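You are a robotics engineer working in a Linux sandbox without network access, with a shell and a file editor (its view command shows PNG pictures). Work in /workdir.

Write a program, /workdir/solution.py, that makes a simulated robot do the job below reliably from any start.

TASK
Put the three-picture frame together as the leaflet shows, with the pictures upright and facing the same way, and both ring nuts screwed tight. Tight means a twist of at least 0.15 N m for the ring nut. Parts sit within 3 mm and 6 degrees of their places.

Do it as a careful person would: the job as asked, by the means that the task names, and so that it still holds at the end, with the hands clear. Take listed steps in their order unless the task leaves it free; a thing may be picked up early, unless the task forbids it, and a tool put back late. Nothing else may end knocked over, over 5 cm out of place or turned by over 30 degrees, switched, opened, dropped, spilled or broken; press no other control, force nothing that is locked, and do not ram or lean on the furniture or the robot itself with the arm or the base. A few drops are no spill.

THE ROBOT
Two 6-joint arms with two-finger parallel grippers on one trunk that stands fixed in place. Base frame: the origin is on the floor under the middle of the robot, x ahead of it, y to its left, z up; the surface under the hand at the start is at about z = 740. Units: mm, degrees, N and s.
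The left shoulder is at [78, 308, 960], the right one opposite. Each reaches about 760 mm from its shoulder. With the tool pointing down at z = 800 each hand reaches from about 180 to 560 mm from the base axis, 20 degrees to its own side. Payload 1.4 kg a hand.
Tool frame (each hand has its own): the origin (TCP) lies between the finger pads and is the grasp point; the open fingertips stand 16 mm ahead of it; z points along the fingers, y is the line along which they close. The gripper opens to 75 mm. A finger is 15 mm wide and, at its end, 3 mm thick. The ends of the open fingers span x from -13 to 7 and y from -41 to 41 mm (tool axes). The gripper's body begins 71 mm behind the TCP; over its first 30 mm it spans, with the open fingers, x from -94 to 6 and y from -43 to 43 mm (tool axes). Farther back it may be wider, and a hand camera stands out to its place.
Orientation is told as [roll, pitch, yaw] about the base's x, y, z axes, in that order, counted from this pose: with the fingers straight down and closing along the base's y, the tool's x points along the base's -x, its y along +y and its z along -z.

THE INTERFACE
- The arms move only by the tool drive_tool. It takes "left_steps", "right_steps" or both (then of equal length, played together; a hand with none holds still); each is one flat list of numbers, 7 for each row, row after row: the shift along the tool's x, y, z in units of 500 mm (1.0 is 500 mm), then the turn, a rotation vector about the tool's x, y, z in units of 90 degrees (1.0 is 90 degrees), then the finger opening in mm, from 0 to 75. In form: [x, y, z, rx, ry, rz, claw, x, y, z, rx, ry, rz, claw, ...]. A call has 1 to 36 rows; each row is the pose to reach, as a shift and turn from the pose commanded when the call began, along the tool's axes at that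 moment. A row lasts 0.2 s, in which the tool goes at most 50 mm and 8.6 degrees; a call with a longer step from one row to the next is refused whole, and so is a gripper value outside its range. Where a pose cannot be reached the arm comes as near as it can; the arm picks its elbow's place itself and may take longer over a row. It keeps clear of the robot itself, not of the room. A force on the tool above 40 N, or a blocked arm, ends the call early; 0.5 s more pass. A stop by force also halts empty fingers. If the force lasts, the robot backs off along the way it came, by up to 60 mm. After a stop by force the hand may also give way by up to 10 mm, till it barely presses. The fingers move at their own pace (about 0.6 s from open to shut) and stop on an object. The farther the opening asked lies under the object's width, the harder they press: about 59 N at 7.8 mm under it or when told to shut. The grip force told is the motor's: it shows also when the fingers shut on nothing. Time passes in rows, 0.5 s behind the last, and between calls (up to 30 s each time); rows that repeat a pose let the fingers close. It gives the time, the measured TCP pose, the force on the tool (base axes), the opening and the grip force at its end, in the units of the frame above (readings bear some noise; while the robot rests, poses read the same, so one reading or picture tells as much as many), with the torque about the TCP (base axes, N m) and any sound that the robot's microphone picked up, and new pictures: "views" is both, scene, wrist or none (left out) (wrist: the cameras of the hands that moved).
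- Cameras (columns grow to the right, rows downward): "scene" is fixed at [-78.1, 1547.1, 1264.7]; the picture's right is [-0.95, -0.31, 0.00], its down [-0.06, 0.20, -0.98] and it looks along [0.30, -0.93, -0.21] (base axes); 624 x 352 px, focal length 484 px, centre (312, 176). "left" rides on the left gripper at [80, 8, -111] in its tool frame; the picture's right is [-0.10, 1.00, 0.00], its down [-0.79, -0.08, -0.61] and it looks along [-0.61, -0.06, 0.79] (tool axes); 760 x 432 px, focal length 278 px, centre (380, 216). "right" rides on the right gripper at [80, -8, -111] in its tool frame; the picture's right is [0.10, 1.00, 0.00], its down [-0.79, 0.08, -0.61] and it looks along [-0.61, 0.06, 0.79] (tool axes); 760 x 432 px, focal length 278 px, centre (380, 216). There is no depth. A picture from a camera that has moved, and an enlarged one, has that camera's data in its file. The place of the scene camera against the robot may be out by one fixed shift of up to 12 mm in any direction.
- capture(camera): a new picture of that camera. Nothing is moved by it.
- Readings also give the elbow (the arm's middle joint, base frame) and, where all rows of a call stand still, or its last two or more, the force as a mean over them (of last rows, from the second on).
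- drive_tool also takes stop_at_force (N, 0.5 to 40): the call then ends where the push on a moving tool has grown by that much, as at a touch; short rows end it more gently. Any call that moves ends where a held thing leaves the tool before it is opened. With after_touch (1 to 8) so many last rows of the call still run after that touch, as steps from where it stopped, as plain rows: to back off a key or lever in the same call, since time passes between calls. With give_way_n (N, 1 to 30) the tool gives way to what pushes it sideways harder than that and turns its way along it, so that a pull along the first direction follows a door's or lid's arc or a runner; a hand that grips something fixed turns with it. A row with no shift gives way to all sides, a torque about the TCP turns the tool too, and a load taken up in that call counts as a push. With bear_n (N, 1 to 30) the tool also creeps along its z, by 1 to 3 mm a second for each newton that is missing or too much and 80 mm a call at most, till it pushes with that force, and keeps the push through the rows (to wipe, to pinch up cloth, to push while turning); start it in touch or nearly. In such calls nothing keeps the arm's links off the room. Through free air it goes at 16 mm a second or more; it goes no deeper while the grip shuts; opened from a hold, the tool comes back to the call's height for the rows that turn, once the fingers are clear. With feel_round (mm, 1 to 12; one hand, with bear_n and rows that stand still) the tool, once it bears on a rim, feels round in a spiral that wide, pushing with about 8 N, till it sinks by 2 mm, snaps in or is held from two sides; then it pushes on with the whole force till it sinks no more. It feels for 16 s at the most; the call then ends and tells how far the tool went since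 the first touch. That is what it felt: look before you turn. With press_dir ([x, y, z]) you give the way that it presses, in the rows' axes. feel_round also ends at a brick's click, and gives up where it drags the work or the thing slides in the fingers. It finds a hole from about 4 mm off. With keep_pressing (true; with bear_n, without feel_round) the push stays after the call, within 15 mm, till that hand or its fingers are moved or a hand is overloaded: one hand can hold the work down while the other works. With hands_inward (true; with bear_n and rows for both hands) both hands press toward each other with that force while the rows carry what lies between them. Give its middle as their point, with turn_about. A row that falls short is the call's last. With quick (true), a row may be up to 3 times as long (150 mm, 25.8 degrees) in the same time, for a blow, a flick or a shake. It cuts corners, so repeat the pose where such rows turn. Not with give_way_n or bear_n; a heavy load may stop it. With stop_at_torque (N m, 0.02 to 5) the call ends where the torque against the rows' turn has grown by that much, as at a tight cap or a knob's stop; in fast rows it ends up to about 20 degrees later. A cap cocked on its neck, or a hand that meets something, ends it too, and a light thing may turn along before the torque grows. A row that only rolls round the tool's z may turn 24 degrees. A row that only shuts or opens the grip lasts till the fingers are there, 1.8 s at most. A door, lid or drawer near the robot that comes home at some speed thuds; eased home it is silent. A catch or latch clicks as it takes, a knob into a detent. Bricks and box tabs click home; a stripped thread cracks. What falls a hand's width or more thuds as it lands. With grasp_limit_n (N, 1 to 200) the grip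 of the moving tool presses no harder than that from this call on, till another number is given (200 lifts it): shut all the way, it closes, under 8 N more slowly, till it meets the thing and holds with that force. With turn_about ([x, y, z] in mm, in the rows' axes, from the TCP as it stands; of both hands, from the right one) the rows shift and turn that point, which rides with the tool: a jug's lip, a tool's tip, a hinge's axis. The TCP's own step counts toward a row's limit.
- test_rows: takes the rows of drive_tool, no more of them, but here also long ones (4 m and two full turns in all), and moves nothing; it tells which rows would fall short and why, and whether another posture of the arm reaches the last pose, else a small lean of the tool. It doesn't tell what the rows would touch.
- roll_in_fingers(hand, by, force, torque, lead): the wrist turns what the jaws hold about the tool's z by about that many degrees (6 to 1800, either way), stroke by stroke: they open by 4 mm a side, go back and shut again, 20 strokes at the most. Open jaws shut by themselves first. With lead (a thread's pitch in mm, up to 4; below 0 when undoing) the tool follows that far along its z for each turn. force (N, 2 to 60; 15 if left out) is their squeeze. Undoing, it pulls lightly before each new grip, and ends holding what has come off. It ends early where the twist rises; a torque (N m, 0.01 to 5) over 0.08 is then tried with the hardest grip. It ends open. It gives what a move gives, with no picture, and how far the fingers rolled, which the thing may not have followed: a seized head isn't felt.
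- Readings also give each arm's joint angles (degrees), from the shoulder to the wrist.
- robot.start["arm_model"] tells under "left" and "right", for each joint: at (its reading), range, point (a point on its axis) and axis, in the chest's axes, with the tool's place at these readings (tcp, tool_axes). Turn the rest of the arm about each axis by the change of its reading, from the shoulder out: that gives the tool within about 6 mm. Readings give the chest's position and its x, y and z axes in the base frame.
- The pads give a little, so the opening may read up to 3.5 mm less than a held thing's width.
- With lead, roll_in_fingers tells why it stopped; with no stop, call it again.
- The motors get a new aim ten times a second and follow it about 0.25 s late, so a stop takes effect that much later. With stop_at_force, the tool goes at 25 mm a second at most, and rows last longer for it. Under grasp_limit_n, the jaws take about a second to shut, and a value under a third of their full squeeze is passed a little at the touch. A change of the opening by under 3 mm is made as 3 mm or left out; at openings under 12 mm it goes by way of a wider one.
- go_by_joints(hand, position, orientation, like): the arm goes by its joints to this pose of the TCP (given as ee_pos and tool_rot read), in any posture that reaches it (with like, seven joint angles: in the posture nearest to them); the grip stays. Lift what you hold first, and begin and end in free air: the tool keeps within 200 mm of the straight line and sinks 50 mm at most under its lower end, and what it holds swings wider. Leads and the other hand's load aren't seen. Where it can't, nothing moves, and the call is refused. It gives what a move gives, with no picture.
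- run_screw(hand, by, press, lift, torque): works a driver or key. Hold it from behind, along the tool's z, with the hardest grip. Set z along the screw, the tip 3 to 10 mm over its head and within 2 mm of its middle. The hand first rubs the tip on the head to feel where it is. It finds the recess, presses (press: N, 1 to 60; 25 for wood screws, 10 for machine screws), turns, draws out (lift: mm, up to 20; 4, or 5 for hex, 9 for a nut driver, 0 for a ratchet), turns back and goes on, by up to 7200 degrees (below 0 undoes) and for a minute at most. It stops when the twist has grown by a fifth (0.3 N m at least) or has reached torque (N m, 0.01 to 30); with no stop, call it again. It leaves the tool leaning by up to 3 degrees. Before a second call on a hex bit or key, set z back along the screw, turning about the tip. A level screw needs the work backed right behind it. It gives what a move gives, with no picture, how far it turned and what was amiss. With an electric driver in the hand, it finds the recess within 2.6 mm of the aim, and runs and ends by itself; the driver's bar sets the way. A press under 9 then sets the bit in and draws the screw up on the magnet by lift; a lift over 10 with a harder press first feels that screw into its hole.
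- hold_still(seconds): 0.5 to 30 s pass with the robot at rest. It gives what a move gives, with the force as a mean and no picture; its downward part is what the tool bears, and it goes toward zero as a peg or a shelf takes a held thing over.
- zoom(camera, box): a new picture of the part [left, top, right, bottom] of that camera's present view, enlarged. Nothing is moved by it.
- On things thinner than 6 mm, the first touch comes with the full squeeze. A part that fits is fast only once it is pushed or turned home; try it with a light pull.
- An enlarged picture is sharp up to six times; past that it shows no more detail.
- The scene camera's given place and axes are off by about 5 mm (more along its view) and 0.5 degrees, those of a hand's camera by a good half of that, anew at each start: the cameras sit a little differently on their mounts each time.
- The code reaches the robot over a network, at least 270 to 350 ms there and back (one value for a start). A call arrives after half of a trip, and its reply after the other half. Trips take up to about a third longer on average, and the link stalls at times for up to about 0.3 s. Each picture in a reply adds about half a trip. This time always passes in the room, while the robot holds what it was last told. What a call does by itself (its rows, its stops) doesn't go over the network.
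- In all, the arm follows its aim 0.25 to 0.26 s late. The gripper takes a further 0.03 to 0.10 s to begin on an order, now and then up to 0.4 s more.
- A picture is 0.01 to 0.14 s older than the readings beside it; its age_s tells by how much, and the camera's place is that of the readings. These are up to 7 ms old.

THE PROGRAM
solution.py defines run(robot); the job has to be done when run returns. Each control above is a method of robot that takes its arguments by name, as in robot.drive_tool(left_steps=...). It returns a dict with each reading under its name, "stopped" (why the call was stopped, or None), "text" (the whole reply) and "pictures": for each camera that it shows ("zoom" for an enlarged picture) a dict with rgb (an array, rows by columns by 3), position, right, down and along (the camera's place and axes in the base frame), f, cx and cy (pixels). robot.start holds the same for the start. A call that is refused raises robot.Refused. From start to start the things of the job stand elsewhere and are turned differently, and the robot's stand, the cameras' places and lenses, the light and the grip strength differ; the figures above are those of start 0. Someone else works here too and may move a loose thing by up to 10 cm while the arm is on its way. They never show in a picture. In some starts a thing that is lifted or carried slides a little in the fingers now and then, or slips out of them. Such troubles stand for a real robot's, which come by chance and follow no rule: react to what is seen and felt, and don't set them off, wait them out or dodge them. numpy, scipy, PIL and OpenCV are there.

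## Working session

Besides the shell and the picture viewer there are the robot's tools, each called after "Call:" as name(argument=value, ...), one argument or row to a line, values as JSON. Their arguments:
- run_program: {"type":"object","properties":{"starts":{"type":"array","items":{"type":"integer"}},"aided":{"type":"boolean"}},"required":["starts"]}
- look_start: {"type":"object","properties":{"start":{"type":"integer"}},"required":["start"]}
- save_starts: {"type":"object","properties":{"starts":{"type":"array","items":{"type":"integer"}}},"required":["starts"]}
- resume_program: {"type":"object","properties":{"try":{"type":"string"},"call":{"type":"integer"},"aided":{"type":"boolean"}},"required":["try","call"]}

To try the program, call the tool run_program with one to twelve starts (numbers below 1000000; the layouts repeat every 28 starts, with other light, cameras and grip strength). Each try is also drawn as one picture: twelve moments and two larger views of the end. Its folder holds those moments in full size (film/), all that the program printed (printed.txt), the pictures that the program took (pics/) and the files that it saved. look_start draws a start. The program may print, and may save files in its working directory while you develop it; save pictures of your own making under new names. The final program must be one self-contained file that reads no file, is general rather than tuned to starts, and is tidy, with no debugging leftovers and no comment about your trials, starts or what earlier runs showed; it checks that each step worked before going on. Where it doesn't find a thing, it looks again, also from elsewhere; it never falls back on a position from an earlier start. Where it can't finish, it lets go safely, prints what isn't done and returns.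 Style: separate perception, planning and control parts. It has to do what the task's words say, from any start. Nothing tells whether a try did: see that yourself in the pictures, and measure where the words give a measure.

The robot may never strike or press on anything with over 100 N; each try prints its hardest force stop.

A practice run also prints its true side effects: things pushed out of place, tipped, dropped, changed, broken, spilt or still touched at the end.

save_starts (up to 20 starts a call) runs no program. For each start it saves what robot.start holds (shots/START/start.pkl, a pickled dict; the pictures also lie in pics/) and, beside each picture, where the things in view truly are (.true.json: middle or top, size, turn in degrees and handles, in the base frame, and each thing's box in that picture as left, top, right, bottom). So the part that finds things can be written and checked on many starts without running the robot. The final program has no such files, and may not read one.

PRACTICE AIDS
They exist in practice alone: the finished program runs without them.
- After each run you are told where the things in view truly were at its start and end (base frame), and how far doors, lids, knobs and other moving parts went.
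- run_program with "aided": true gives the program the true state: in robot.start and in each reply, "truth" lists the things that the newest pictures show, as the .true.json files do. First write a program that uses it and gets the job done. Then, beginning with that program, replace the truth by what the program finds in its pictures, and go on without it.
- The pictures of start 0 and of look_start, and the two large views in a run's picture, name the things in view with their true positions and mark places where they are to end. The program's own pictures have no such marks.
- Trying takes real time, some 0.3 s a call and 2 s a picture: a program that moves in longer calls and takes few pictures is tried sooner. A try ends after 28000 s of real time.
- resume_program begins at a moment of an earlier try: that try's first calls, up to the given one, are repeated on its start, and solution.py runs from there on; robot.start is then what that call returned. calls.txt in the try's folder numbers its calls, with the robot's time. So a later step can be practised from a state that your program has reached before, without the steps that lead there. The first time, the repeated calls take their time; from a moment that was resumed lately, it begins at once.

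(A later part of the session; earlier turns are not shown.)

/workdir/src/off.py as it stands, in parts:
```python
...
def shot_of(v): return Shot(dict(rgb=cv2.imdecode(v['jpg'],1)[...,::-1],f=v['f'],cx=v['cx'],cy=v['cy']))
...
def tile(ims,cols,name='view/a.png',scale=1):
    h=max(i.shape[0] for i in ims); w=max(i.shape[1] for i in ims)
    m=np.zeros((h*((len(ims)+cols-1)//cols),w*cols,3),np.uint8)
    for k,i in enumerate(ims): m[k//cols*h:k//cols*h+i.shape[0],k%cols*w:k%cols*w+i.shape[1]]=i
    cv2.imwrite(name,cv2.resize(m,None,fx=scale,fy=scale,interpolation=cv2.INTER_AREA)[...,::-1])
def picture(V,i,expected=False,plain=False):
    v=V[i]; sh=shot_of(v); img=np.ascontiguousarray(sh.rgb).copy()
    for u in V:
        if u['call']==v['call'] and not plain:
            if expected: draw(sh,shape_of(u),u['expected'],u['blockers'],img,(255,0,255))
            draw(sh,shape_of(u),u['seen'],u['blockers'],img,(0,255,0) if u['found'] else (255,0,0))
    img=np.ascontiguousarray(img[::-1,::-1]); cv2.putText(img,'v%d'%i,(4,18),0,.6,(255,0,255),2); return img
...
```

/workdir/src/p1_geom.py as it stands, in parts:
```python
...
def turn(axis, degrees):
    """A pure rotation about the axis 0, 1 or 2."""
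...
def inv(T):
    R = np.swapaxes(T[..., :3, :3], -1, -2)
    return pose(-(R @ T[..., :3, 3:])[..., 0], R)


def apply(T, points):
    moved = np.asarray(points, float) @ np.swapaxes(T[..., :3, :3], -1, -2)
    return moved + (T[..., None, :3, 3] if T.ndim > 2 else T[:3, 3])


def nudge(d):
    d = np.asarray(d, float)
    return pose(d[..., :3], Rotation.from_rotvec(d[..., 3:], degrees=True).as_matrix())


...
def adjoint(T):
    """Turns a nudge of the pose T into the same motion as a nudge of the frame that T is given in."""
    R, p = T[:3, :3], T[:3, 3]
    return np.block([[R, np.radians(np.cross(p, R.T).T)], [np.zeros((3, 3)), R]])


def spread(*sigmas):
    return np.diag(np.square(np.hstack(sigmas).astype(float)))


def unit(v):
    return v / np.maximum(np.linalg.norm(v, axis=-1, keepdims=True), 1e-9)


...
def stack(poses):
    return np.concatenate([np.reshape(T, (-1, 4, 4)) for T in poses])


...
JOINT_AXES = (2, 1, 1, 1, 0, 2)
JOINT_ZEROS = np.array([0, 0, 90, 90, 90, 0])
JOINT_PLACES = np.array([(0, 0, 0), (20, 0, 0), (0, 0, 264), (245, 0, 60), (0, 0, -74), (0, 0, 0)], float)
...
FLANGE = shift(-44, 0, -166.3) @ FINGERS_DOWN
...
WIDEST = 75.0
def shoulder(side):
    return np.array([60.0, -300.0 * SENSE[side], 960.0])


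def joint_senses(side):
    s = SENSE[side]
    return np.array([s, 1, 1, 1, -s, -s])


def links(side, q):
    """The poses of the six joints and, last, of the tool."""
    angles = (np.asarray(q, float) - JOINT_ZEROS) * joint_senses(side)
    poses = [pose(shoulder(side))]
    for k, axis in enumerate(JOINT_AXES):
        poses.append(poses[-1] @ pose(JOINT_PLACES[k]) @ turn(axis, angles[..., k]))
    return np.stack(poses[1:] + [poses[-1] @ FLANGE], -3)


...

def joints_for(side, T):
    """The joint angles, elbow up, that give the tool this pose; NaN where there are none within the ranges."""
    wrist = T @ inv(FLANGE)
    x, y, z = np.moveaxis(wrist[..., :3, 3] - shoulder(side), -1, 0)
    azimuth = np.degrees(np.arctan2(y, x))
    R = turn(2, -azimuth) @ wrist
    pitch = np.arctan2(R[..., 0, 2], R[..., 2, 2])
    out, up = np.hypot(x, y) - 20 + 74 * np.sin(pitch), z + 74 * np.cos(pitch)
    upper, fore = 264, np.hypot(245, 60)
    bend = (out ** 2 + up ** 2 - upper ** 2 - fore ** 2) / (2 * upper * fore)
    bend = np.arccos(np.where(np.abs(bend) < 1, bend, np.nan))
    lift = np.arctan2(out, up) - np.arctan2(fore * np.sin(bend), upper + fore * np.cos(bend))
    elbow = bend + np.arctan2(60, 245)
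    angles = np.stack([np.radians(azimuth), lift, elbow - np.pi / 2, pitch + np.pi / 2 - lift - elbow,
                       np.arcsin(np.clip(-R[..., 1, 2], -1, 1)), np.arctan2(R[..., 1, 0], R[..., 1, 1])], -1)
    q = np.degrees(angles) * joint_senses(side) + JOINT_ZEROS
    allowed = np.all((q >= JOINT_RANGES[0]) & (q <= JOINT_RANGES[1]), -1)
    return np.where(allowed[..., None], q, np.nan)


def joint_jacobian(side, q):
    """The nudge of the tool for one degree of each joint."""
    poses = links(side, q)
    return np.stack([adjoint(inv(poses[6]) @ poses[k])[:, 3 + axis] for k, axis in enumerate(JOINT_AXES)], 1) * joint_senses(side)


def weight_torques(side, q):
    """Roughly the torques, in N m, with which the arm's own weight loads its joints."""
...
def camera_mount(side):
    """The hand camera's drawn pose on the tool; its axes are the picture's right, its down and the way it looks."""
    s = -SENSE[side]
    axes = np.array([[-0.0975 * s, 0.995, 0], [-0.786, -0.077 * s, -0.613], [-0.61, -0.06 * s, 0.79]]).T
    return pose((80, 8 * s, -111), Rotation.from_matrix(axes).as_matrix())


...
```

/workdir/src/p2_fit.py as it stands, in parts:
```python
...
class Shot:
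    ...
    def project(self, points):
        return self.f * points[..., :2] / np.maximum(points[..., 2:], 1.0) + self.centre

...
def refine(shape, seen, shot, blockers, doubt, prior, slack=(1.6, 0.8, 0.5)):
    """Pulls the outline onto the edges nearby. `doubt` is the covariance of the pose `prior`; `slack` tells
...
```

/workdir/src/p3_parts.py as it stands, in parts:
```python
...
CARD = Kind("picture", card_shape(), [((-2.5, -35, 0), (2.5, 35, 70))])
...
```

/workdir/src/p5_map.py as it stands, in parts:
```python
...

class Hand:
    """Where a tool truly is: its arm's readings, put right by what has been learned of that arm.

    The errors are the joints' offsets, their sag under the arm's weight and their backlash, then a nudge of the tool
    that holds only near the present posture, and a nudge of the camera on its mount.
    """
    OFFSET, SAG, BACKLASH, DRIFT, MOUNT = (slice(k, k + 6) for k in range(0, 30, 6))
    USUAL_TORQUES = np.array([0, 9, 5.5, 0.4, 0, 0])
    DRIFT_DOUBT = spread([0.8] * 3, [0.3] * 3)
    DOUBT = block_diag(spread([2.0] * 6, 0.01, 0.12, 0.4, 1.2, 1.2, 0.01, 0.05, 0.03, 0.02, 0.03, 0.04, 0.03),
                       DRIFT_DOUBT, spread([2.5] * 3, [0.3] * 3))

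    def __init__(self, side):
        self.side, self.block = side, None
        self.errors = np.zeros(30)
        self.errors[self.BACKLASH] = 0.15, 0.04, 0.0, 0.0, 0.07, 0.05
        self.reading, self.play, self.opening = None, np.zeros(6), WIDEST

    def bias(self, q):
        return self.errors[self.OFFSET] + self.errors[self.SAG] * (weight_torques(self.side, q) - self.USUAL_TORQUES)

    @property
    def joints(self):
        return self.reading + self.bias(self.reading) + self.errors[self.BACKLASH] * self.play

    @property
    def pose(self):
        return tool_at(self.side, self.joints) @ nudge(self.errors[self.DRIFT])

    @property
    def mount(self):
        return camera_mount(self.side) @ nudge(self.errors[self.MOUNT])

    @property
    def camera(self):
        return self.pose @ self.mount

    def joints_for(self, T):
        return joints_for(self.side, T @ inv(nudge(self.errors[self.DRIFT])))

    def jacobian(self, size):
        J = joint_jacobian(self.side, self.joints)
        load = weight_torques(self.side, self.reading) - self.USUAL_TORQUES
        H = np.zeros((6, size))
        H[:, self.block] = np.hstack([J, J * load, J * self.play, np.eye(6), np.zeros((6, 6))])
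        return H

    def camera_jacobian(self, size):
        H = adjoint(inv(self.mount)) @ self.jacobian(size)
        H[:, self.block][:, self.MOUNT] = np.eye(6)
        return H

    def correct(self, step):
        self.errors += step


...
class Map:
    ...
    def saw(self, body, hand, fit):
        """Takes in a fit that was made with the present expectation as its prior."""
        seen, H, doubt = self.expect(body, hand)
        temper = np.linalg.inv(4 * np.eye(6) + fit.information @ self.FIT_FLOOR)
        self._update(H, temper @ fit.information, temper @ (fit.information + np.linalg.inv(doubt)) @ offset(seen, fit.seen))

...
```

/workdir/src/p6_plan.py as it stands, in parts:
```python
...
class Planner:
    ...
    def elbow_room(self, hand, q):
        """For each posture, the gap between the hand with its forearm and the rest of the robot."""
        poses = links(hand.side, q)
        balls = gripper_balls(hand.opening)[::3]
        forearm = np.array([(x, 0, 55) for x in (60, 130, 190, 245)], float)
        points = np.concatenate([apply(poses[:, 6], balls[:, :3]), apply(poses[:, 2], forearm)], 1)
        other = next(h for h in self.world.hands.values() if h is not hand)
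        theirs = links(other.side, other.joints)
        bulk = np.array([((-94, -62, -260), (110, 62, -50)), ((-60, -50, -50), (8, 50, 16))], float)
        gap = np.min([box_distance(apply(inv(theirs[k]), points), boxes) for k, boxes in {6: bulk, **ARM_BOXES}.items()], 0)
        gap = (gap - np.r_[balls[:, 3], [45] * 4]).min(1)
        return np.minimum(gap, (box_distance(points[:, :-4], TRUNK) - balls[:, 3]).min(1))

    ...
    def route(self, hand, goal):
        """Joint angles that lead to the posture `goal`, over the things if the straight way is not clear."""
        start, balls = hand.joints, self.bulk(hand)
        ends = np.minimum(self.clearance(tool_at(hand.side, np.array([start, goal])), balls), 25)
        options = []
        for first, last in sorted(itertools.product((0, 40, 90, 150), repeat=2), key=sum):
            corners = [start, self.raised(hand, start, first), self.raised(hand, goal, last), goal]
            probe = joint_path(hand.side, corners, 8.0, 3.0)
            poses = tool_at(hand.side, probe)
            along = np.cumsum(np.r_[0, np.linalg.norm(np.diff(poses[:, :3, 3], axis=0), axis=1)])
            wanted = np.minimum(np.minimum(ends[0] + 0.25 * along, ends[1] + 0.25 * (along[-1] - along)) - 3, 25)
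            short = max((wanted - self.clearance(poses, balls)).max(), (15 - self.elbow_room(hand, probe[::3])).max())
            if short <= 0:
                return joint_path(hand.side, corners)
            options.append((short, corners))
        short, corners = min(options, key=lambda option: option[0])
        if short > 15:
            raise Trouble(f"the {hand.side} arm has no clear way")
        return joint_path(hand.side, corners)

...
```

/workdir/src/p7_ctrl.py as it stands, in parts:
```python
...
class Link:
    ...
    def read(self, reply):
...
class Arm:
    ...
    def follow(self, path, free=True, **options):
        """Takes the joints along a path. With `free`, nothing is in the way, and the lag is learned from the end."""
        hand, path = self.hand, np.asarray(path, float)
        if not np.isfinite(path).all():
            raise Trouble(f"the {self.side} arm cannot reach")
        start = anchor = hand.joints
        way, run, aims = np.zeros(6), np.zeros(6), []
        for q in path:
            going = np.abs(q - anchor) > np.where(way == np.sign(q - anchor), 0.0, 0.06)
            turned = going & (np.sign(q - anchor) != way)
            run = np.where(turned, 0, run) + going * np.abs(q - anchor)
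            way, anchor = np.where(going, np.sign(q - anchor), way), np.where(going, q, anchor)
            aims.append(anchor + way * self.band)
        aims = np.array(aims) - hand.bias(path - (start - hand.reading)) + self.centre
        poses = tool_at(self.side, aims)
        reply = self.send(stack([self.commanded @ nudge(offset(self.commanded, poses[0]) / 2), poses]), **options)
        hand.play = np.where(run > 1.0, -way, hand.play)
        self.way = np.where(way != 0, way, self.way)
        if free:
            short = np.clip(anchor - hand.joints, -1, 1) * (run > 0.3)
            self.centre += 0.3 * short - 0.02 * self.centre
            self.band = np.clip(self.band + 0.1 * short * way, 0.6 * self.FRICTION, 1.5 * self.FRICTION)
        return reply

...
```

```bash
cd /workdir; python3 - <<'E'
import re
s=open('src/p1_geom.py').read()
a=s.index('def links('); b=s.index('def joints_for(')
s=s[:a]+'''def joint_turns(side, q):
    angles = (np.asarray(q, float) - JOINT_ZEROS) * joint_senses(side)
    return [turn(axis, angles[..., k]) for k, axis in enumerate(JOINT_AXES)]


def links(side, q, seats=pose(JOINT_PLACES)):
    """The poses of the six joints and, last, of the tool; `seats` tells how each joint sits on the one before."""
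    poses = [pose(shoulder(side))]
    for seat, rotation in zip(seats, joint_turns(side, q)):
        poses.append(poses[-1] @ seat @ rotation)
    return np.stack(poses[1:] + [poses[-1] @ FLANGE], -3)


def tool_at(side, q):
    return links(side, q)[..., 6, :, :]


'''+s[b:]
open('src/p1_geom.py','w').write(s)
s=open('src/p5_map.py').read()
a=s.index('class Hand:'); b=s.index('    def camera_jacobian')
s=s[:a]+'''class Hand:
    """Where a tool truly is: its arm's readings, put right by what has been learned of that arm.

    The errors are a nudge of each joint's seat, the joints' sag under the arm's weight, their backlash, a nudge of
    the tool that holds only near the present posture, and a nudge of the camera on its mount.
    """
    SEATS, SAG, BACKLASH, DRIFT, MOUNT = slice(0, 36), slice(36, 42), slice(42, 48), slice(48, 54), slice(54, 60)
    USUAL_TORQUES = np.array([0, 9, 5.5, 0.4, 0, 0])
    DRIFT_DOUBT = spread([0.8] * 3, [0.2] * 3)
    DOUBT = block_diag(spread(9, 3, 4, 0.6, 0.6, 0.8), spread(0.5, 0.4, 0.5, 0.3, 1.0, 0.2), spread(0.5, 0.4, 1.0, 0.2, 0.8, 0.25),
                       spread(0.5, 0.4, 2.4, 0.1, 2.0, 0.1), spread(1.3, 0.4, 0.5, 1.4, 0.25, 0.1), spread(1.3, 1.8, 4.0, 0.25, 0.1, 1.7),
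                       spread(0.01, 0.04, 0.4, 0.4, 0.5, 0.01), spread(0.04, 0.03, 0.03, 0.02, 0.04, 0.03),
                       DRIFT_DOUBT, spread([2.6] * 3, [0.25] * 3))

    def __init__(self, side):
        self.side, self.block = side, None
        self.errors = np.zeros(len(self.DOUBT))
        self.errors[self.BACKLASH] = 0.13, 0.03, 0.0, 0.0, 0.06, 0.03
        self.reading, self.play, self.opening = None, np.zeros(6), WIDEST

    @property
    def joints(self):
        return self.reading + self.errors[self.BACKLASH] * self.play

    def links(self, q):
        sag = self.errors[self.SAG] * (weight_torques(self.side, q) - self.USUAL_TORQUES)
        return links(self.side, q + sag, pose(JOINT_PLACES) @ nudge(self.errors[self.SEATS].reshape(6, 6)))

    def tool_at(self, q):
        return self.links(q)[..., 6, :, :] @ nudge(self.errors[self.DRIFT])

    def joints_for(self, T):
        """The joint angles that truly put the tool at T; NaN where it cannot be reached."""
        q = joints_for(self.side, T, loosely=True)
        for last in (False, False, True):
            q = joints_for(self.side, tool_at(self.side, q) @ inv(self.tool_at(q)) @ T, loosely=not last)
        return q

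    @property
    def pose(self):
        return self.tool_at(self.joints)

    @property
    def mount(self):
        return camera_mount(self.side) @ nudge(self.errors[self.MOUNT])

    @property
    def camera(self):
        return self.pose @ self.mount

    def jacobian(self, size):
        poses, J = self.links(self.joints), joint_jacobian(self.side, self.joints)
        seats = [adjoint(inv(poses[6]) @ joint @ inv(rotation)) for joint, rotation in zip(poses, joint_turns(self.side, self.joints))]
        load = weight_torques(self.side, self.joints) - self.USUAL_TORQUES
        H = np.zeros((6, size))
        H[:, self.block] = np.hstack(seats + [J * load, J * self.play, np.eye(6), np.zeros((6, 6))])
        return H

'''+s[b:]
s=s.replace("np.linalg.inv(4 * np.eye(6)","np.linalg.inv(5 * np.eye(6)")
open('src/p5_map.py','w').write(s)
s=open('src/p1_geom.py').read()
s=s.replace('''def joints_for(side, T):
    """The joint angles, elbow up, that give the tool this pose; NaN where there are none within the ranges."""''','''def joints_for(side, T, loosely=False):
    """The joint angles, elbow up, that give the tool this pose. Where there are none within the ranges: NaN, or
    with `loosely` some that come near it."""''')
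s=s.replace("bend = np.arccos(np.where(np.abs(bend) < 1, bend, np.nan))","bend = np.arccos(np.clip(bend, -1, 1))").replace("np.where(allowed[..., None], q, np.nan)","np.where(allowed[..., None] | loosely, q, np.nan)")
open('src/p1_geom.py','w').write(s)
s=open('src/p6_plan.py').read()
s=s.replace("poses = links(hand.side, q)","poses = hand.links(q)").replace("links(other.side, other.joints)","other.links(other.joints)").replace("tool_at(hand.side, np.array([start, goal]))","hand.tool_at(np.array([start, goal]))").replace("poses = tool_at(hand.side, probe)","poses = hand.tool_at(probe)")
open('src/p6_plan.py','w').write(s)
s=open('src/p7_ctrl.py').read()
s=s.replace("start = anchor = hand.joints","anchor = hand.joints").replace("""        aims = np.array(aims) - hand.bias(path - (start - hand.reading)) + self.centre
        poses = tool_at(self.side, aims)""","        poses = tool_at(self.side, np.array(aims) + self.centre)")
open('src/p7_ctrl.py','w').write(s)
E
cat > /tmp/c6.py <<'E'
exec(open('/workdir/src/off.py').read())
# rectified art of the pictures and tray geometry
V=load('runs/011_start13')+load('runs/011_start7'); ims=[]
for v in V:
    if v['name']!='picture': continue
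    bl=v['blockers']+[(v['seen'],np.array([((-10,-43,-3),(10,43,15))],float),1.0)]; sh=shot_of(v)
    f=refine(CARD.shape,v['seen'],sh,bl,spread([5]*3,[3]*3),v['seen'],(1.6,1.6,.8,.5))
    e=unit(inv(f.seen)[:3,3]-(0,0,35))
    y,z=np.meshgrid(np.linspace(37,-37,296),np.linspace(72,-2,296)); u=sh.project(apply(f.seen,np.stack([0*y-2.5,y,z],-1))).astype(np.float32)
    im=cv2.remap(np.ascontiguousarray(sh.rgb),u[...,0],u[...,1],cv2.INTER_CUBIC); cv2.putText(im,'%s v%d %.2f %.2f'%(v['run'][-2:],v['i'],f.support,-e[0]),(2,14),0,.5,(255,0,255),1)
    if -e[0]>.5: ims.append(im)
tile(ims,5)
E
python3 /tmp/c6.py
```

```text
(no output)
```

View /workdir/view/a.png

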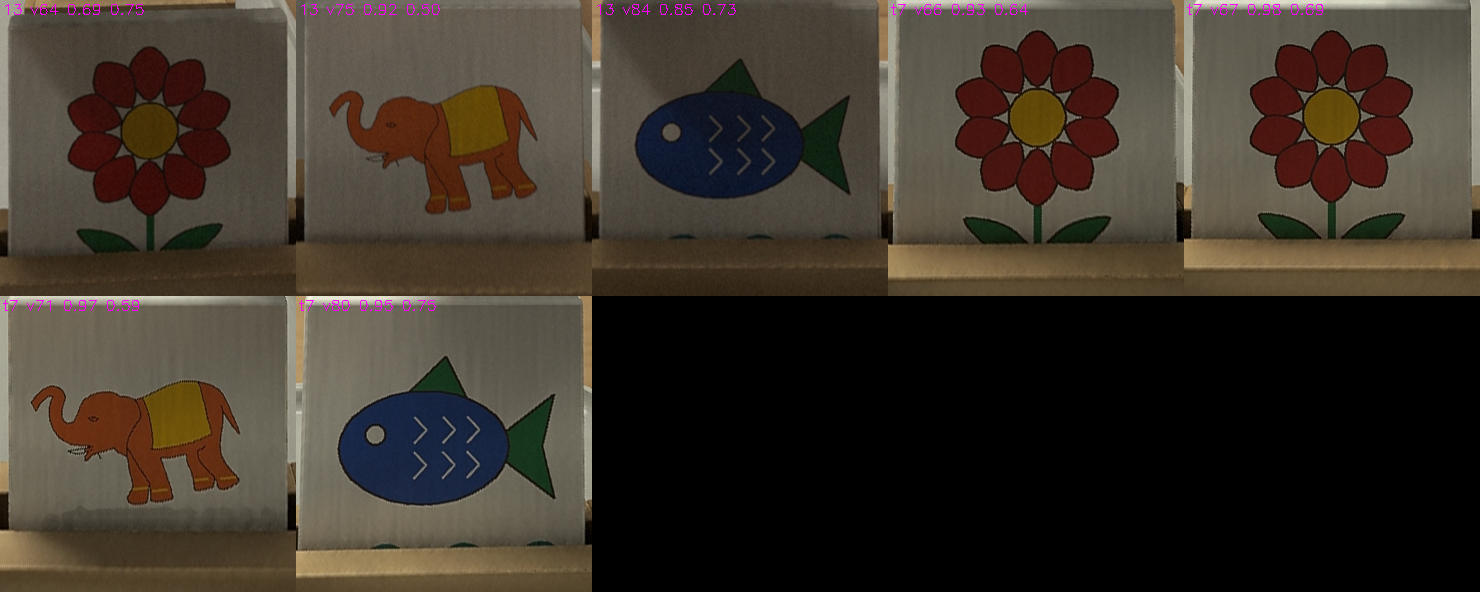

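```bash
cd /workdir; ls; ls src runs; wc -l src/*.py; cat mk.sh
```

```text
dev
dump.py
k0.py
lib0.py
mk.sh
mont.py
pics
runs
shots
solution.py
src
start0
t.py
view
runs:
002_start8
003_start8
004_start8
005_start2
006_start3
007_start10
007_start2
007_start4
008_start10
009_start10
010_start10
011_start13
011_start7

src:
dev_base.py
dev_collect.py
off.py
p1_geom.py
p2_fit.py
p3_parts.py
p5_map.py
p6_plan.py
p7_ctrl.py
   40 src/dev_base.py
   46 src/dev_collect.py
   55 src/off.py
  207 src/p1_geom.py
  262 src/p2_fit.py
  124 src/p3_parts.py
  172 src/p5_map.py
  116 src/p6_plan.py
  156 src/p7_ctrl.py
 1178 total
#!/bin/bash
cat src/p[0-9]*.py > solution.py
if [ -n "$1" ]; then cat src/dev_base.py "$@" >> solution.py; fi
python3 -c "import solution"
```

```bash
cd /workdir; cat src/p1_geom.py src/p2_fit.py
```

```text
"""Assembles the three-picture frame with two soft arms, guided by the hand cameras.

Units are mm and degrees. A pose is a 4 x 4 matrix, in the base frame unless its name says otherwise; most of the
geometry also takes stacks of poses. A nudge is a six-vector: a shift and a rotation vector along a pose's own axes.
"""
import itertools
from functools import cached_property

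import cv2
import numpy as np
from scipy.linalg import block_diag
from scipy.spatial.transform import Rotation

# ======================================================================================================================
# Geometry
# ======================================================================================================================

EX, EY, EZ = np.eye(3)


def pose(p=(0, 0, 0), R=np.eye(3)):
    p, R = np.asarray(p, float), np.asarray(R, float)
    T = np.zeros(np.broadcast_shapes(p.shape[:-1], R.shape[:-2]) + (4, 4))
    T[..., :3, :3], T[..., :3, 3], T[..., 3, 3] = R, p, 1
    return T


def shift(x=0.0, y=0.0, z=0.0):
    return pose(np.stack(np.broadcast_arrays(x, y, z), -1))


def turn(axis, degrees):
    """A pure rotation about the axis 0, 1 or 2."""
    c, s = np.cos(np.radians(degrees)), np.sin(np.radians(degrees))
    i, j = (axis + 1) % 3, (axis + 2) % 3
    T = pose(np.zeros(np.shape(degrees) + (3,)))
    T[..., i, i], T[..., i, j], T[..., j, i], T[..., j, j] = c, -s, s, c
    return T


def inv(T):
    R = np.swapaxes(T[..., :3, :3], -1, -2)
    return pose(-(R @ T[..., :3, 3:])[..., 0], R)


def apply(T, points):
    moved = np.asarray(points, float) @ np.swapaxes(T[..., :3, :3], -1, -2)
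    return moved + (T[..., None, :3, 3] if T.ndim > 2 else T[:3, 3])


def nudge(d):
    d = np.asarray(d, float)
    return pose(d[..., :3], Rotation.from_rotvec(d[..., 3:], degrees=True).as_matrix())


def offset(A, B):
    """The nudge that takes A to B."""
    D = inv(A) @ B
    return np.concatenate([D[..., :3, 3], Rotation.from_matrix(D[..., :3, :3]).as_rotvec(degrees=True)], -1)


def adjoint(T):
    """Turns a nudge of the pose T into the same motion as a nudge of the frame that T is given in."""
    R, p = T[:3, :3], T[:3, 3]
    return np.block([[R, np.radians(np.cross(p, R.T).T)], [np.zeros((3, 3)), R]])


def spread(*sigmas):
    return np.diag(np.square(np.hstack(sigmas).astype(float)))


def unit(v):
    return v / np.maximum(np.linalg.norm(v, axis=-1, keepdims=True), 1e-9)


def tilt_of(T):
    return np.degrees(np.arccos(np.clip(T[..., 2, 2], -1, 1)))


def wrap(degrees, period=360.0):
    return (degrees + period / 2) % period - period / 2


def corners_of(box):
    return np.array(list(itertools.product(*np.transpose(box))), float)


def stack(poses):
    return np.concatenate([np.reshape(T, (-1, 4, 4)) for T in poses])


# ======================================================================================================================
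# The robot's build
# ======================================================================================================================

SENSE = {"left": -1, "right": 1}
FINGERS_DOWN = turn(1, 180)
JOINT_AXES = (2, 1, 1, 1, 0, 2)
JOINT_ZEROS = np.array([0, 0, 90, 90, 90, 0])
JOINT_PLACES = np.array([(0, 0, 0), (20, 0, 0), (0, 0, 264), (245, 0, 60), (0, 0, -74), (0, 0, 0)], float)
JOINT_RANGES = np.array([(-140, -80, 26, -83, 8, -112), (165, 110, 168, 83, 172, 112)], float)
FLANGE = shift(-44, 0, -166.3) @ FINGERS_DOWN
LINK_WEIGHTS = np.array([0, 11.8, 9.8, 4.4, 3.9, 6.9])
LINK_MIDDLES = np.array([(0, 0, 0), (0, 0, 132), (125, 0, 55), (20, 0, -50), (0, 0, -35), (-10, 0, -70)], float)
WIDEST = 75.0


def shoulder(side):
    return np.array([60.0, -300.0 * SENSE[side], 960.0])


def joint_senses(side):
    s = SENSE[side]
    return np.array([s, 1, 1, 1, -s, -s])


def joint_turns(side, q):
    angles = (np.asarray(q, float) - JOINT_ZEROS) * joint_senses(side)
    return [turn(axis, angles[..., k]) for k, axis in enumerate(JOINT_AXES)]


def links(side, q, seats=pose(JOINT_PLACES)):
    """The poses of the six joints and, last, of the tool; `seats` tells how each joint sits on the one before."""
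    poses = [pose(shoulder(side))]
    for seat, rotation in zip(seats, joint_turns(side, q)):
        poses.append(poses[-1] @ seat @ rotation)
    return np.stack(poses[1:] + [poses[-1] @ FLANGE], -3)


def tool_at(side, q):
    return links(side, q)[..., 6, :, :]


def joints_for(side, T, loosely=False):
    """The joint angles, elbow up, that give the tool this pose. Where there are none within the ranges: NaN, or
    with `loosely` some that come near it."""
    wrist = T @ inv(FLANGE)
    x, y, z = np.moveaxis(wrist[..., :3, 3] - shoulder(side), -1, 0)
    azimuth = np.degrees(np.arctan2(y, x))
    R = turn(2, -azimuth) @ wrist
    pitch = np.arctan2(R[..., 0, 2], R[..., 2, 2])
    out, up = np.hypot(x, y) - 20 + 74 * np.sin(pitch), z + 74 * np.cos(pitch)
    upper, fore = 264, np.hypot(245, 60)
    bend = (out ** 2 + up ** 2 - upper ** 2 - fore ** 2) / (2 * upper * fore)
    bend = np.arccos(np.clip(bend, -1, 1))
    lift = np.arctan2(out, up) - np.arctan2(fore * np.sin(bend), upper + fore * np.cos(bend))
    elbow = bend + np.arctan2(60, 245)
    angles = np.stack([np.radians(azimuth), lift, elbow - np.pi / 2, pitch + np.pi / 2 - lift - elbow,
                       np.arcsin(np.clip(-R[..., 1, 2], -1, 1)), np.arctan2(R[..., 1, 0], R[..., 1, 1])], -1)
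    q = np.degrees(angles) * joint_senses(side) + JOINT_ZEROS
    allowed = np.all((q >= JOINT_RANGES[0]) & (q <= JOINT_RANGES[1]), -1)
    return np.where(allowed[..., None] | loosely, q, np.nan)


def joint_jacobian(side, q):
    """The nudge of the tool for one degree of each joint."""
    poses = links(side, q)
    return np.stack([adjoint(inv(poses[6]) @ poses[k])[:, 3 + axis] for k, axis in enumerate(JOINT_AXES)], 1) * joint_senses(side)


def weight_torques(side, q):
    """Roughly the torques, in N m, with which the arm's own weight loads its joints."""
    poses = links(side, q)[..., :6, :3, :]
    middles = (poses[..., :3] @ LINK_MIDDLES[..., None])[..., 0] + poses[..., 3]
    torques = []
    for k, axis in enumerate(JOINT_AXES):
        lever = ((middles[..., k:, :] - poses[..., k:k + 1, :, 3]) * LINK_WEIGHTS[k:, None]).sum(-2) / 1000
        torques.append((np.cross(lever, -EZ) * poses[..., k, :, axis]).sum(-1))
    return np.stack(torques, -1) * joint_senses(side)


def camera_mount(side):
    """The hand camera's drawn pose on the tool; its axes are the picture's right, its down and the way it looks."""
    s = -SENSE[side]
    axes = np.array([[-0.0975 * s, 0.995, 0], [-0.786, -0.077 * s, -0.613], [-0.61, -0.06 * s, 0.79]]).T
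    return pose((80, 8 * s, -111), Rotation.from_matrix(axes).as_matrix())


def finger_section(z):
    """A finger's far end along the tool's x, and its thickness, at this height along the tool's z."""
    return np.interp(z, (-56, -44, -28, -8, 16), (-94, -94, -52, -30, -7)), np.interp(z, (-56, -20, -8, 16), (25, 10, 6.5, 3))


def gripper_boxes(opening):
    """Boxes in the tool frame that enclose the hand, apart from its camera."""
    boxes = [((-94, -max(43, opening / 2 + 25), -101), (7, max(43, opening / 2 + 25), -50)), ((-82, -38, -200), (-6, 38, -101))]
    levels = (16, 12, 8, 4, 0, -6, -12, -20, -28, -36, -50)
    for front, back in zip(levels, levels[1:]):
        far, thickness = finger_section(back)
        boxes += [((far, opening / 2, back), (7, opening / 2 + thickness, front)),
                  ((far, -opening / 2 - thickness, back), (7, -opening / 2, front))]
    return np.array(boxes, float)


def gripper_balls(opening):
    """Balls (x, y, z, radius) in the tool frame that stand for the whole hand in clearance checks."""
    balls = []
    for z in (16, 12, 8, 4, 0, -5, -10, -16, -22, -28, -34, -39, -44, -50):
        far, thickness = finger_section(z)
        across = (far, 7) if z < 16 else (far, -2.5, 2.5, 7)
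        balls += [(x, s * y, z, 0) for x in across for y in (opening / 2, opening / 2 + thickness) for s in (-1, 1)]
    balls += [(x, y, z, 8) for x in np.linspace(-88, 0, 7) for y in np.linspace(-37, 37, 6) for z in (-60, -90)]
    balls += [(x, 0, -122, r) for x, r in ((88, 22), (60, 16), (35, 16), (10, 16))]
    balls += [(-44, 0, -120, 36), (-44, 0, -166, 48), (-44, 0, -215, 48)]
    return np.array(balls, float)


# ======================================================================================================================
# Perception: fitting the outlines of known shapes to pictures
# ======================================================================================================================

# The way in which the colour changes on leaving a thing across its edge. ANY has no fixed way; NONE is not used.
NONE, ANY, DARK, TEAL, BRASS, GOLD, PALE, INK = range(-1, 7)
TINTS = np.array([[0, 0, 0], [0.4, 0.4, 0.2], [0.7, -0.28, -0.28], [-0.25, -0.25, 0.8], [-0.5, -0.5, 0.3],
                  [-0.15, -0.3, -0.55], [0.25, 0.35, 0.4]], np.float32)
OPPONENT = np.array([[1 / 3, 0.8, 0.4], [1 / 3, -0.8, 0.4], [1 / 3, 0.0, -0.8]], np.float32)


class Shot:
    """One picture, whole or enlarged, with the pixel maths of its camera."""

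    def __init__(self, picture):
        self.rgb = np.asarray(picture["rgb"])[..., :3]
        self.f = float(picture["f"])
        self.centre = np.array([picture["cx"], picture["cy"]], float) - 0.5
        self.size = np.array(self.rgb.shape[1::-1], float)
        self.smooth = cv2.GaussianBlur(self.rgb.astype(np.float32), (0, 0), 0.7)
        self._edge_maps = {}

    def project(self, points):
        return self.f * points[..., :2] / np.maximum(points[..., 2:], 1.0) + self.centre

    def rays(self, pixels):
        pixels = np.asarray(pixels, float)
        return np.concatenate([(pixels - self.centre) / self.f, np.ones(pixels.shape[:-1] + (1,))], -1)

    def inside(self, pixels, margin=0.0):
        return np.all((pixels >= margin) & (pixels <= self.size - 1 - margin), axis=-1)

    def lookup(self, image, pixels):
        u = np.rint(np.clip(pixels, 0, self.size - 1)).astype(int)
        return image[u[..., 1], u[..., 0]]

    def edge_maps(self, tint, blur):
        """For twelve outward directions: how well an edge of this tint is supported within `blur` pixels."""
        if (tint, 0) not in self._edge_maps:
            image = cv2.GaussianBlur(self.smooth, (0, 0), 0.7)
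            value = image.mean(2) if tint == ANY else image @ TINTS[tint]
            gx, gy = (cv2.Sobel(value, cv2.CV_32F, i, 1 - i, scale=0.125) for i in (1, 0))
            size = np.hypot(gx, gy) + 1e-6
            contrast = (size / (cv2.blur(image.mean(2), (7, 7)) + 25)) ** 2
            strength = 255 * contrast / (contrast + 0.035 ** 2)
            maps = []
            for angle in np.arange(12, dtype=np.float32) * np.float32(np.pi / 6):
                agree = (gx * np.cos(angle) + gy * np.sin(angle)) / size
                agree = np.square(agree if tint == ANY else np.maximum(agree, 0))
                maps.append((strength * agree * agree * agree).astype(np.uint8))
            self._edge_maps[tint, 0] = maps
        if (tint, blur) not in self._edge_maps:
            reach = np.ones((blur | 1, blur | 1), np.uint8)
            self._edge_maps[tint, blur] = np.array([cv2.GaussianBlur(cv2.dilate(m, reach), (0, 0), blur / 2)
                                                    for m in self._edge_maps[tint, 0]])
        return self._edge_maps[tint, blur]


class Shape:
    """Straight edges and cylinders that show in a picture, and the boxes that hide what lies behind them."""

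    def __init__(self):
        self.edges, self.cylinders, self.boxes = [], [], np.zeros((0, 2, 3))

    def ridge(self, a, b, face, other, tint, crease=NONE):
        """A convex edge between two faces; `crease` is its tint where both of them show."""
        self.edges.append((np.array([a, b], float), np.array([face, other], float), tint, crease, False))

    def mark(self, a, b, face, outward, tint):
        """A border within one face, or of a face whose neighbour does not matter."""
        self.edges.append((np.array([a, b], float), np.array([face, outward], float), tint, tint, True))

    def patch(self, corners, face, tint):
        """The border of a patch whose corners run counter-clockwise about the normal of its face."""
        for a, b in zip(corners, np.roll(corners, -1, 0)):
            self.mark(a, b, face, np.cross(b - a, face), tint)

    def loft(self, rings, tint, crease=NONE):
        """A body through counter-clockwise rings of corners, from the lowest ring to the highest."""
        rings = np.asarray(rings, float)
        ahead = np.roll(rings, -1, 1)
        sides = unit(np.cross((ahead - rings)[:-1], np.diff(rings, axis=0)))
        faces = np.concatenate([np.broadcast_to(-EZ, rings[:1].shape), sides, np.broadcast_to(EZ, rings[:1].shape)])
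        for level, k in np.ndindex(*rings.shape[:2]):
            self.ridge(rings[level, k], ahead[level, k], faces[level, k], faces[level + 1, k], tint, crease)
            if level < len(sides) and np.cross(sides[level, k - 1], sides[level, k])[2] > 0:
                self.ridge(rings[level, k], rings[level + 1, k], sides[level, k - 1], sides[level, k], tint, crease)

    def cylinder(self, a, b, radius, tint):
        self.cylinders.append((np.array([a, b], float), radius, tint))

    def solid(self, low, high):
        self.boxes = np.concatenate([self.boxes, [[low, high]]])

    @cached_property
    def _edge_table(self):
        return [np.array(column) for column in zip(*self.edges)]

    def outline(self, eye):
        """The edges seen from this point: their ends, ordered so that the outside lies to the left, and their tints."""
        ends, faces, tints, creases, flat = self._edge_table
        facing = np.einsum("nfi,ni->nf", faces, unit(eye - ends.mean(1)))
        both = ~flat & (facing.min(1) > 0.02)
        tints = np.where(both, creases, tints)
        keep = np.where(flat, facing[:, 0] > 0.1, facing.max(1) > 0.02) & (tints != NONE)
        ends, out, tints = ends[keep], np.where((flat | both)[:, None], faces[:, 1], faces.sum(1))[keep], tints[keep]
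        if self.cylinders:
            axes, radii, kinds = (np.array(column) for column in zip(*self.cylinders))
            along, toward = unit(axes[:, 1] - axes[:, 0]), eye - axes[:, 0]
            toward = toward - along * (along * toward).sum(1, keepdims=True)
            near = np.minimum(radii / np.linalg.norm(toward, axis=1), 0.99)[:, None]
            for sign in (-1, 1):
                aside = radii[:, None] * (near * unit(toward) + sign * np.sqrt(1 - near ** 2) * np.cross(along, unit(toward)))
                ends, out, tints = np.r_[ends, axes + aside[:, None]], np.r_[out, aside], np.r_[tints, kinds]
        ordered = (np.cross(ends[:, 1] - ends[:, 0], ends[:, 0] - eye) * out).sum(1) > 0
        return np.where(ordered[:, None, None], ends, ends[:, ::-1]), tints


def hidden(points, blockers):
    """Which points, given in the camera, lie behind one of the blockers: (pose in the camera, boxes, growth)."""
    result = np.zeros(len(points), bool)
    for seen, boxes, grow in blockers:
        back = inv(seen)
        eye, ray = back[:3, 3], points @ back[:3, :3].T
        ray = np.where(np.abs(ray) < 1e-6, 1e-6, ray)[:, None]
        a, b = (boxes[:, 0] - grow - eye) / ray, (boxes[:, 1] + grow - eye) / ray
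        enter, leave = np.minimum(a, b).max(2), np.maximum(a, b).min(2)
        result |= ((enter < leave) & (enter < 1) & (enter > 0)).any(1)
    return result


def visible_pieces(shape, seen, shot, blockers, length=None):
    """Cuts the outline of a shape, at the pose `seen` in the camera, into pieces of about `length` pixels."""
    length = length or 14 * (shot.f / 278) ** 0.5
    ends, tints = shape.outline(inv(seen)[:3, 3])
    rays = unit(apply(seen, ends))
    span = shot.f * np.linalg.norm(np.cross(rays[:, 0], rays[:, 1]), axis=1)
    counts = np.where(span > 3, np.minimum(span // length + 1, 200), 0).astype(int)
    edge = np.repeat(np.arange(len(ends)), counts)
    index = np.arange(len(edge)) - np.repeat(np.cumsum(counts) - counts, counts)
    trim = np.minimum(0.2, (1.5 + shot.f / 600) / span[edge])[:, None]
    along = trim + (1 - 2 * trim) * (index[:, None] + (0, 1)) / counts[edge, None]
    pieces = ends[edge, :1] + along[..., None] * (ends[edge, 1:] - ends[edge, :1])
    points = apply(seen, pieces.reshape(-1, 3))
    good = (points[:, 2] > 20) & shot.inside(shot.project(points), 3)
    good[good] = ~hidden(points[good], [(seen, shape.boxes, -0.4)] + blockers)
    good = good.reshape(-1, 2).all(1)
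    return pieces[good], tints[edge[good]]


def outward(ends):
    return unit(ends[..., 1, :] - ends[..., 0, :]) @ np.array([[0.0, -1.0], [1.0, 0.0]])


def pixel_jacobian(shot, seen, points, normals):
    """Pixels that each point moves along its normal for a unit nudge of the shape."""
    c = apply(seen, points)
    pull = shot.f / c[:, 2:] * np.c_[normals, -(normals * c[:, :2]).sum(1) / c[:, 2]] @ seen[:3, :3]
    return np.c_[pull, np.radians(np.cross(points, pull))]


def edge_candidates(shot, ends, tints, reach, count=4):
    """The strongest edges across each piece: their outward distances from it in pixels and their strengths."""
    along = np.linspace(0, 1, 10)[None, :, None, None]
    across = np.arange(-reach - 2, reach + 2.01, 0.5)
    grid = (ends[:, None, None, 0] * (1 - along) + ends[:, None, None, 1] * along
            + across[:, None] * outward(ends)[:, None, None])
    flat = grid.reshape(-1, len(across), 2).astype(np.float32)
    strip = cv2.remap(shot.smooth, flat[..., 0], flat[..., 1], cv2.INTER_CUBIC, borderMode=cv2.BORDER_REPLICATE)
    profile = strip.reshape(len(ends), 10, -1, 3).mean(1)
    profile = cv2.GaussianBlur(profile, (0, 1), sigmaX=1.0 if shot.f < 500 else 2.0, borderType=cv2.BORDER_REPLICATE)
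    change = profile[:, 2:] - profile[:, :-2]
    slope = np.where(tints[:, None] == ANY, np.linalg.norm(change @ OPPONENT, axis=2),
                     np.einsum("nwc,nc->nw", change, TINTS[tints]))
    left, mid, right = slope[:, :-2], slope[:, 1:-1], slope[:, 2:]
    size = np.where((mid > left) & (mid >= right) & (mid > 0), mid / (profile[:, 2:-2].mean(2) + 25), 0)
    where = across[2:-2] + 0.25 * (left - right) / np.minimum(left - 2 * mid + right, -1e-6)
    best = np.argsort(-size, axis=1)[:, :count]
    size = np.take_along_axis(size, best, 1)
    return np.where(size > 0, np.take_along_axis(where, best, 1), 0), size ** 2 / (size ** 2 + 0.022 ** 2)


class Fit:
    """A shape's pose in the camera, the information (inverse covariance) that the picture gave about it,
    the share of its outline that was found, and the number of pieces in that outline."""

    def __init__(self, seen, information=np.zeros((6, 6)), support=0.0, pieces=0):
        self.seen, self.information, self.support, self.pieces = seen, information, support, pieces


def refine(shape, seen, shot, blockers, doubt, prior, slack=(1.6, 0.8, 0.5)):
    """Pulls the outline onto the edges nearby. `doubt` is the covariance of the pose `prior`; `slack` tells
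    how far off, in mm, edges are looked for in each round."""
    stiffness = np.linalg.inv(doubt)
    fit = Fit(seen)
    for give in slack:
        pieces, tints = visible_pieces(shape, seen, shot, blockers)
        if len(pieces) < 3:
            return Fit(seen)
        ends = shot.project(apply(seen, pieces))
        per_mm = shot.f / apply(seen, pieces.mean(1))[:, 2]
        where, strength = edge_candidates(shot, ends, tints, int(np.clip(2.5 * give * np.median(per_mm), 3, 40)))
        J = pixel_jacobian(shot, seen, pieces.mean(1), outward(ends))
        noise = 1.5 * np.hypot(0.35, 0.08 * per_mm)
        home, step = offset(seen, prior), np.zeros(6)
        for part in np.linspace(0, 1, 10):
            sigma = (np.maximum(give * per_mm, noise) ** (1 - part) * noise ** part)[:, None]
            weight = strength * np.exp(-0.5 * ((where - (J @ step)[:, None]) / sigma) ** 2)
            weight /= weight.sum(1, keepdims=True) + 0.15
            scaled = weight * (1.5 / sigma) ** 2
            information = J.T @ (scaled.sum(1)[:, None] * J)
            step = np.linalg.solve(information + stiffness, J.T @ (scaled * where).sum(1) + stiffness @ home)
        seen = seen @ nudge(step)
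        fit = Fit(seen, information, float(weight.sum(1).mean() / 0.87), len(J))
    return fit


def search(shape, seen, shot, blockers, doubt, blurs, tries=600):
    """Random search, within the covariance `doubt`, for the pose whose outline lies best on edges."""
    rng = np.random.default_rng(0)
    stiffness = np.linalg.inv(doubt)
    steps = rng.multivariate_normal(np.zeros(6), doubt, 4 * tries)
    best = seen
    for blur in blurs:
        pieces, tints = visible_pieces(shape, best, shot, blockers, 10)
        if len(pieces) < 4:
            break
        keep = np.unique(np.linspace(0, len(pieces) - 1, 130).astype(int))
        pieces, tints = pieces[keep], tints[keep]
        ends = shot.project(apply(seen @ nudge(steps), pieces.reshape(-1, 3))).reshape(len(steps), -1, 2, 2)
        normals, middle = outward(ends), ends.mean(2)
        direction = np.rint(np.arctan2(normals[..., 1], normals[..., 0]) * 6 / np.pi).astype(int) % 12
        u = np.rint(np.clip(middle, 0, shot.size - 1)).astype(int)
        hits = np.zeros(direction.shape)
        for tint in np.unique(tints):
            k = tints == tint
            hits[:, k] = shot.edge_maps(tint, blur)[direction[:, k], u[:, k, 1], u[:, k, 0]] / 255
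        score = np.where(shot.inside(middle), hits, 0.25).mean(1) - 0.004 * np.einsum("ni,ij,nj->n", steps, stiffness, steps)
        elite = steps[np.argsort(-score)[:30]]
        scatter = rng.multivariate_normal(np.zeros(6), 0.5 * np.cov(elite.T) + 1e-3 * doubt, tries)
        steps = np.r_[elite, elite[(30 * rng.random(tries) ** 2).astype(int)] + scatter * rng.choice([0.3, 1.0], (tries, 1))]
        best = seen @ nudge(elite[0])
    return best


def fit_shape(shape, expected, shot, blockers, doubt):
    """The best fit near the expected pose; a search comes first where the outline may lie far from it."""
    pieces, _ = visible_pieces(shape, expected, shot, blockers)
    if len(pieces) < 4:
        return Fit(expected)
    J = pixel_jacobian(shot, expected, pieces.mean(1), outward(shot.project(apply(expected, pieces))))
    pixels = np.sqrt(np.einsum("ni,ij,nj->n", J, doubt, J).mean())
    loose = pixels * apply(expected, pieces.mean(1))[:, 2].mean() / shot.f > 0.6
    fit = refine(shape, expected, shot, blockers, doubt, expected, (1.6, 0.8, 0.5) if loose else (0.8, 0.5))
    if loose or fit.support < 0.7:
        blurs = (25, 15, 15, 9, 9, 5, 5, 3) if pixels > 20 else (15, 9, 9, 5, 5, 3) if pixels > 6 else (9, 5, 5, 3)
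        other = refine(shape, search(shape, expected, shot, blockers, 1.5 * doubt, blurs), shot, blockers, doubt, expected)
        if other.support > fit.support + 0.02 and other.pieces > 0.5 * fit.pieces:
            return other
    return fit
```

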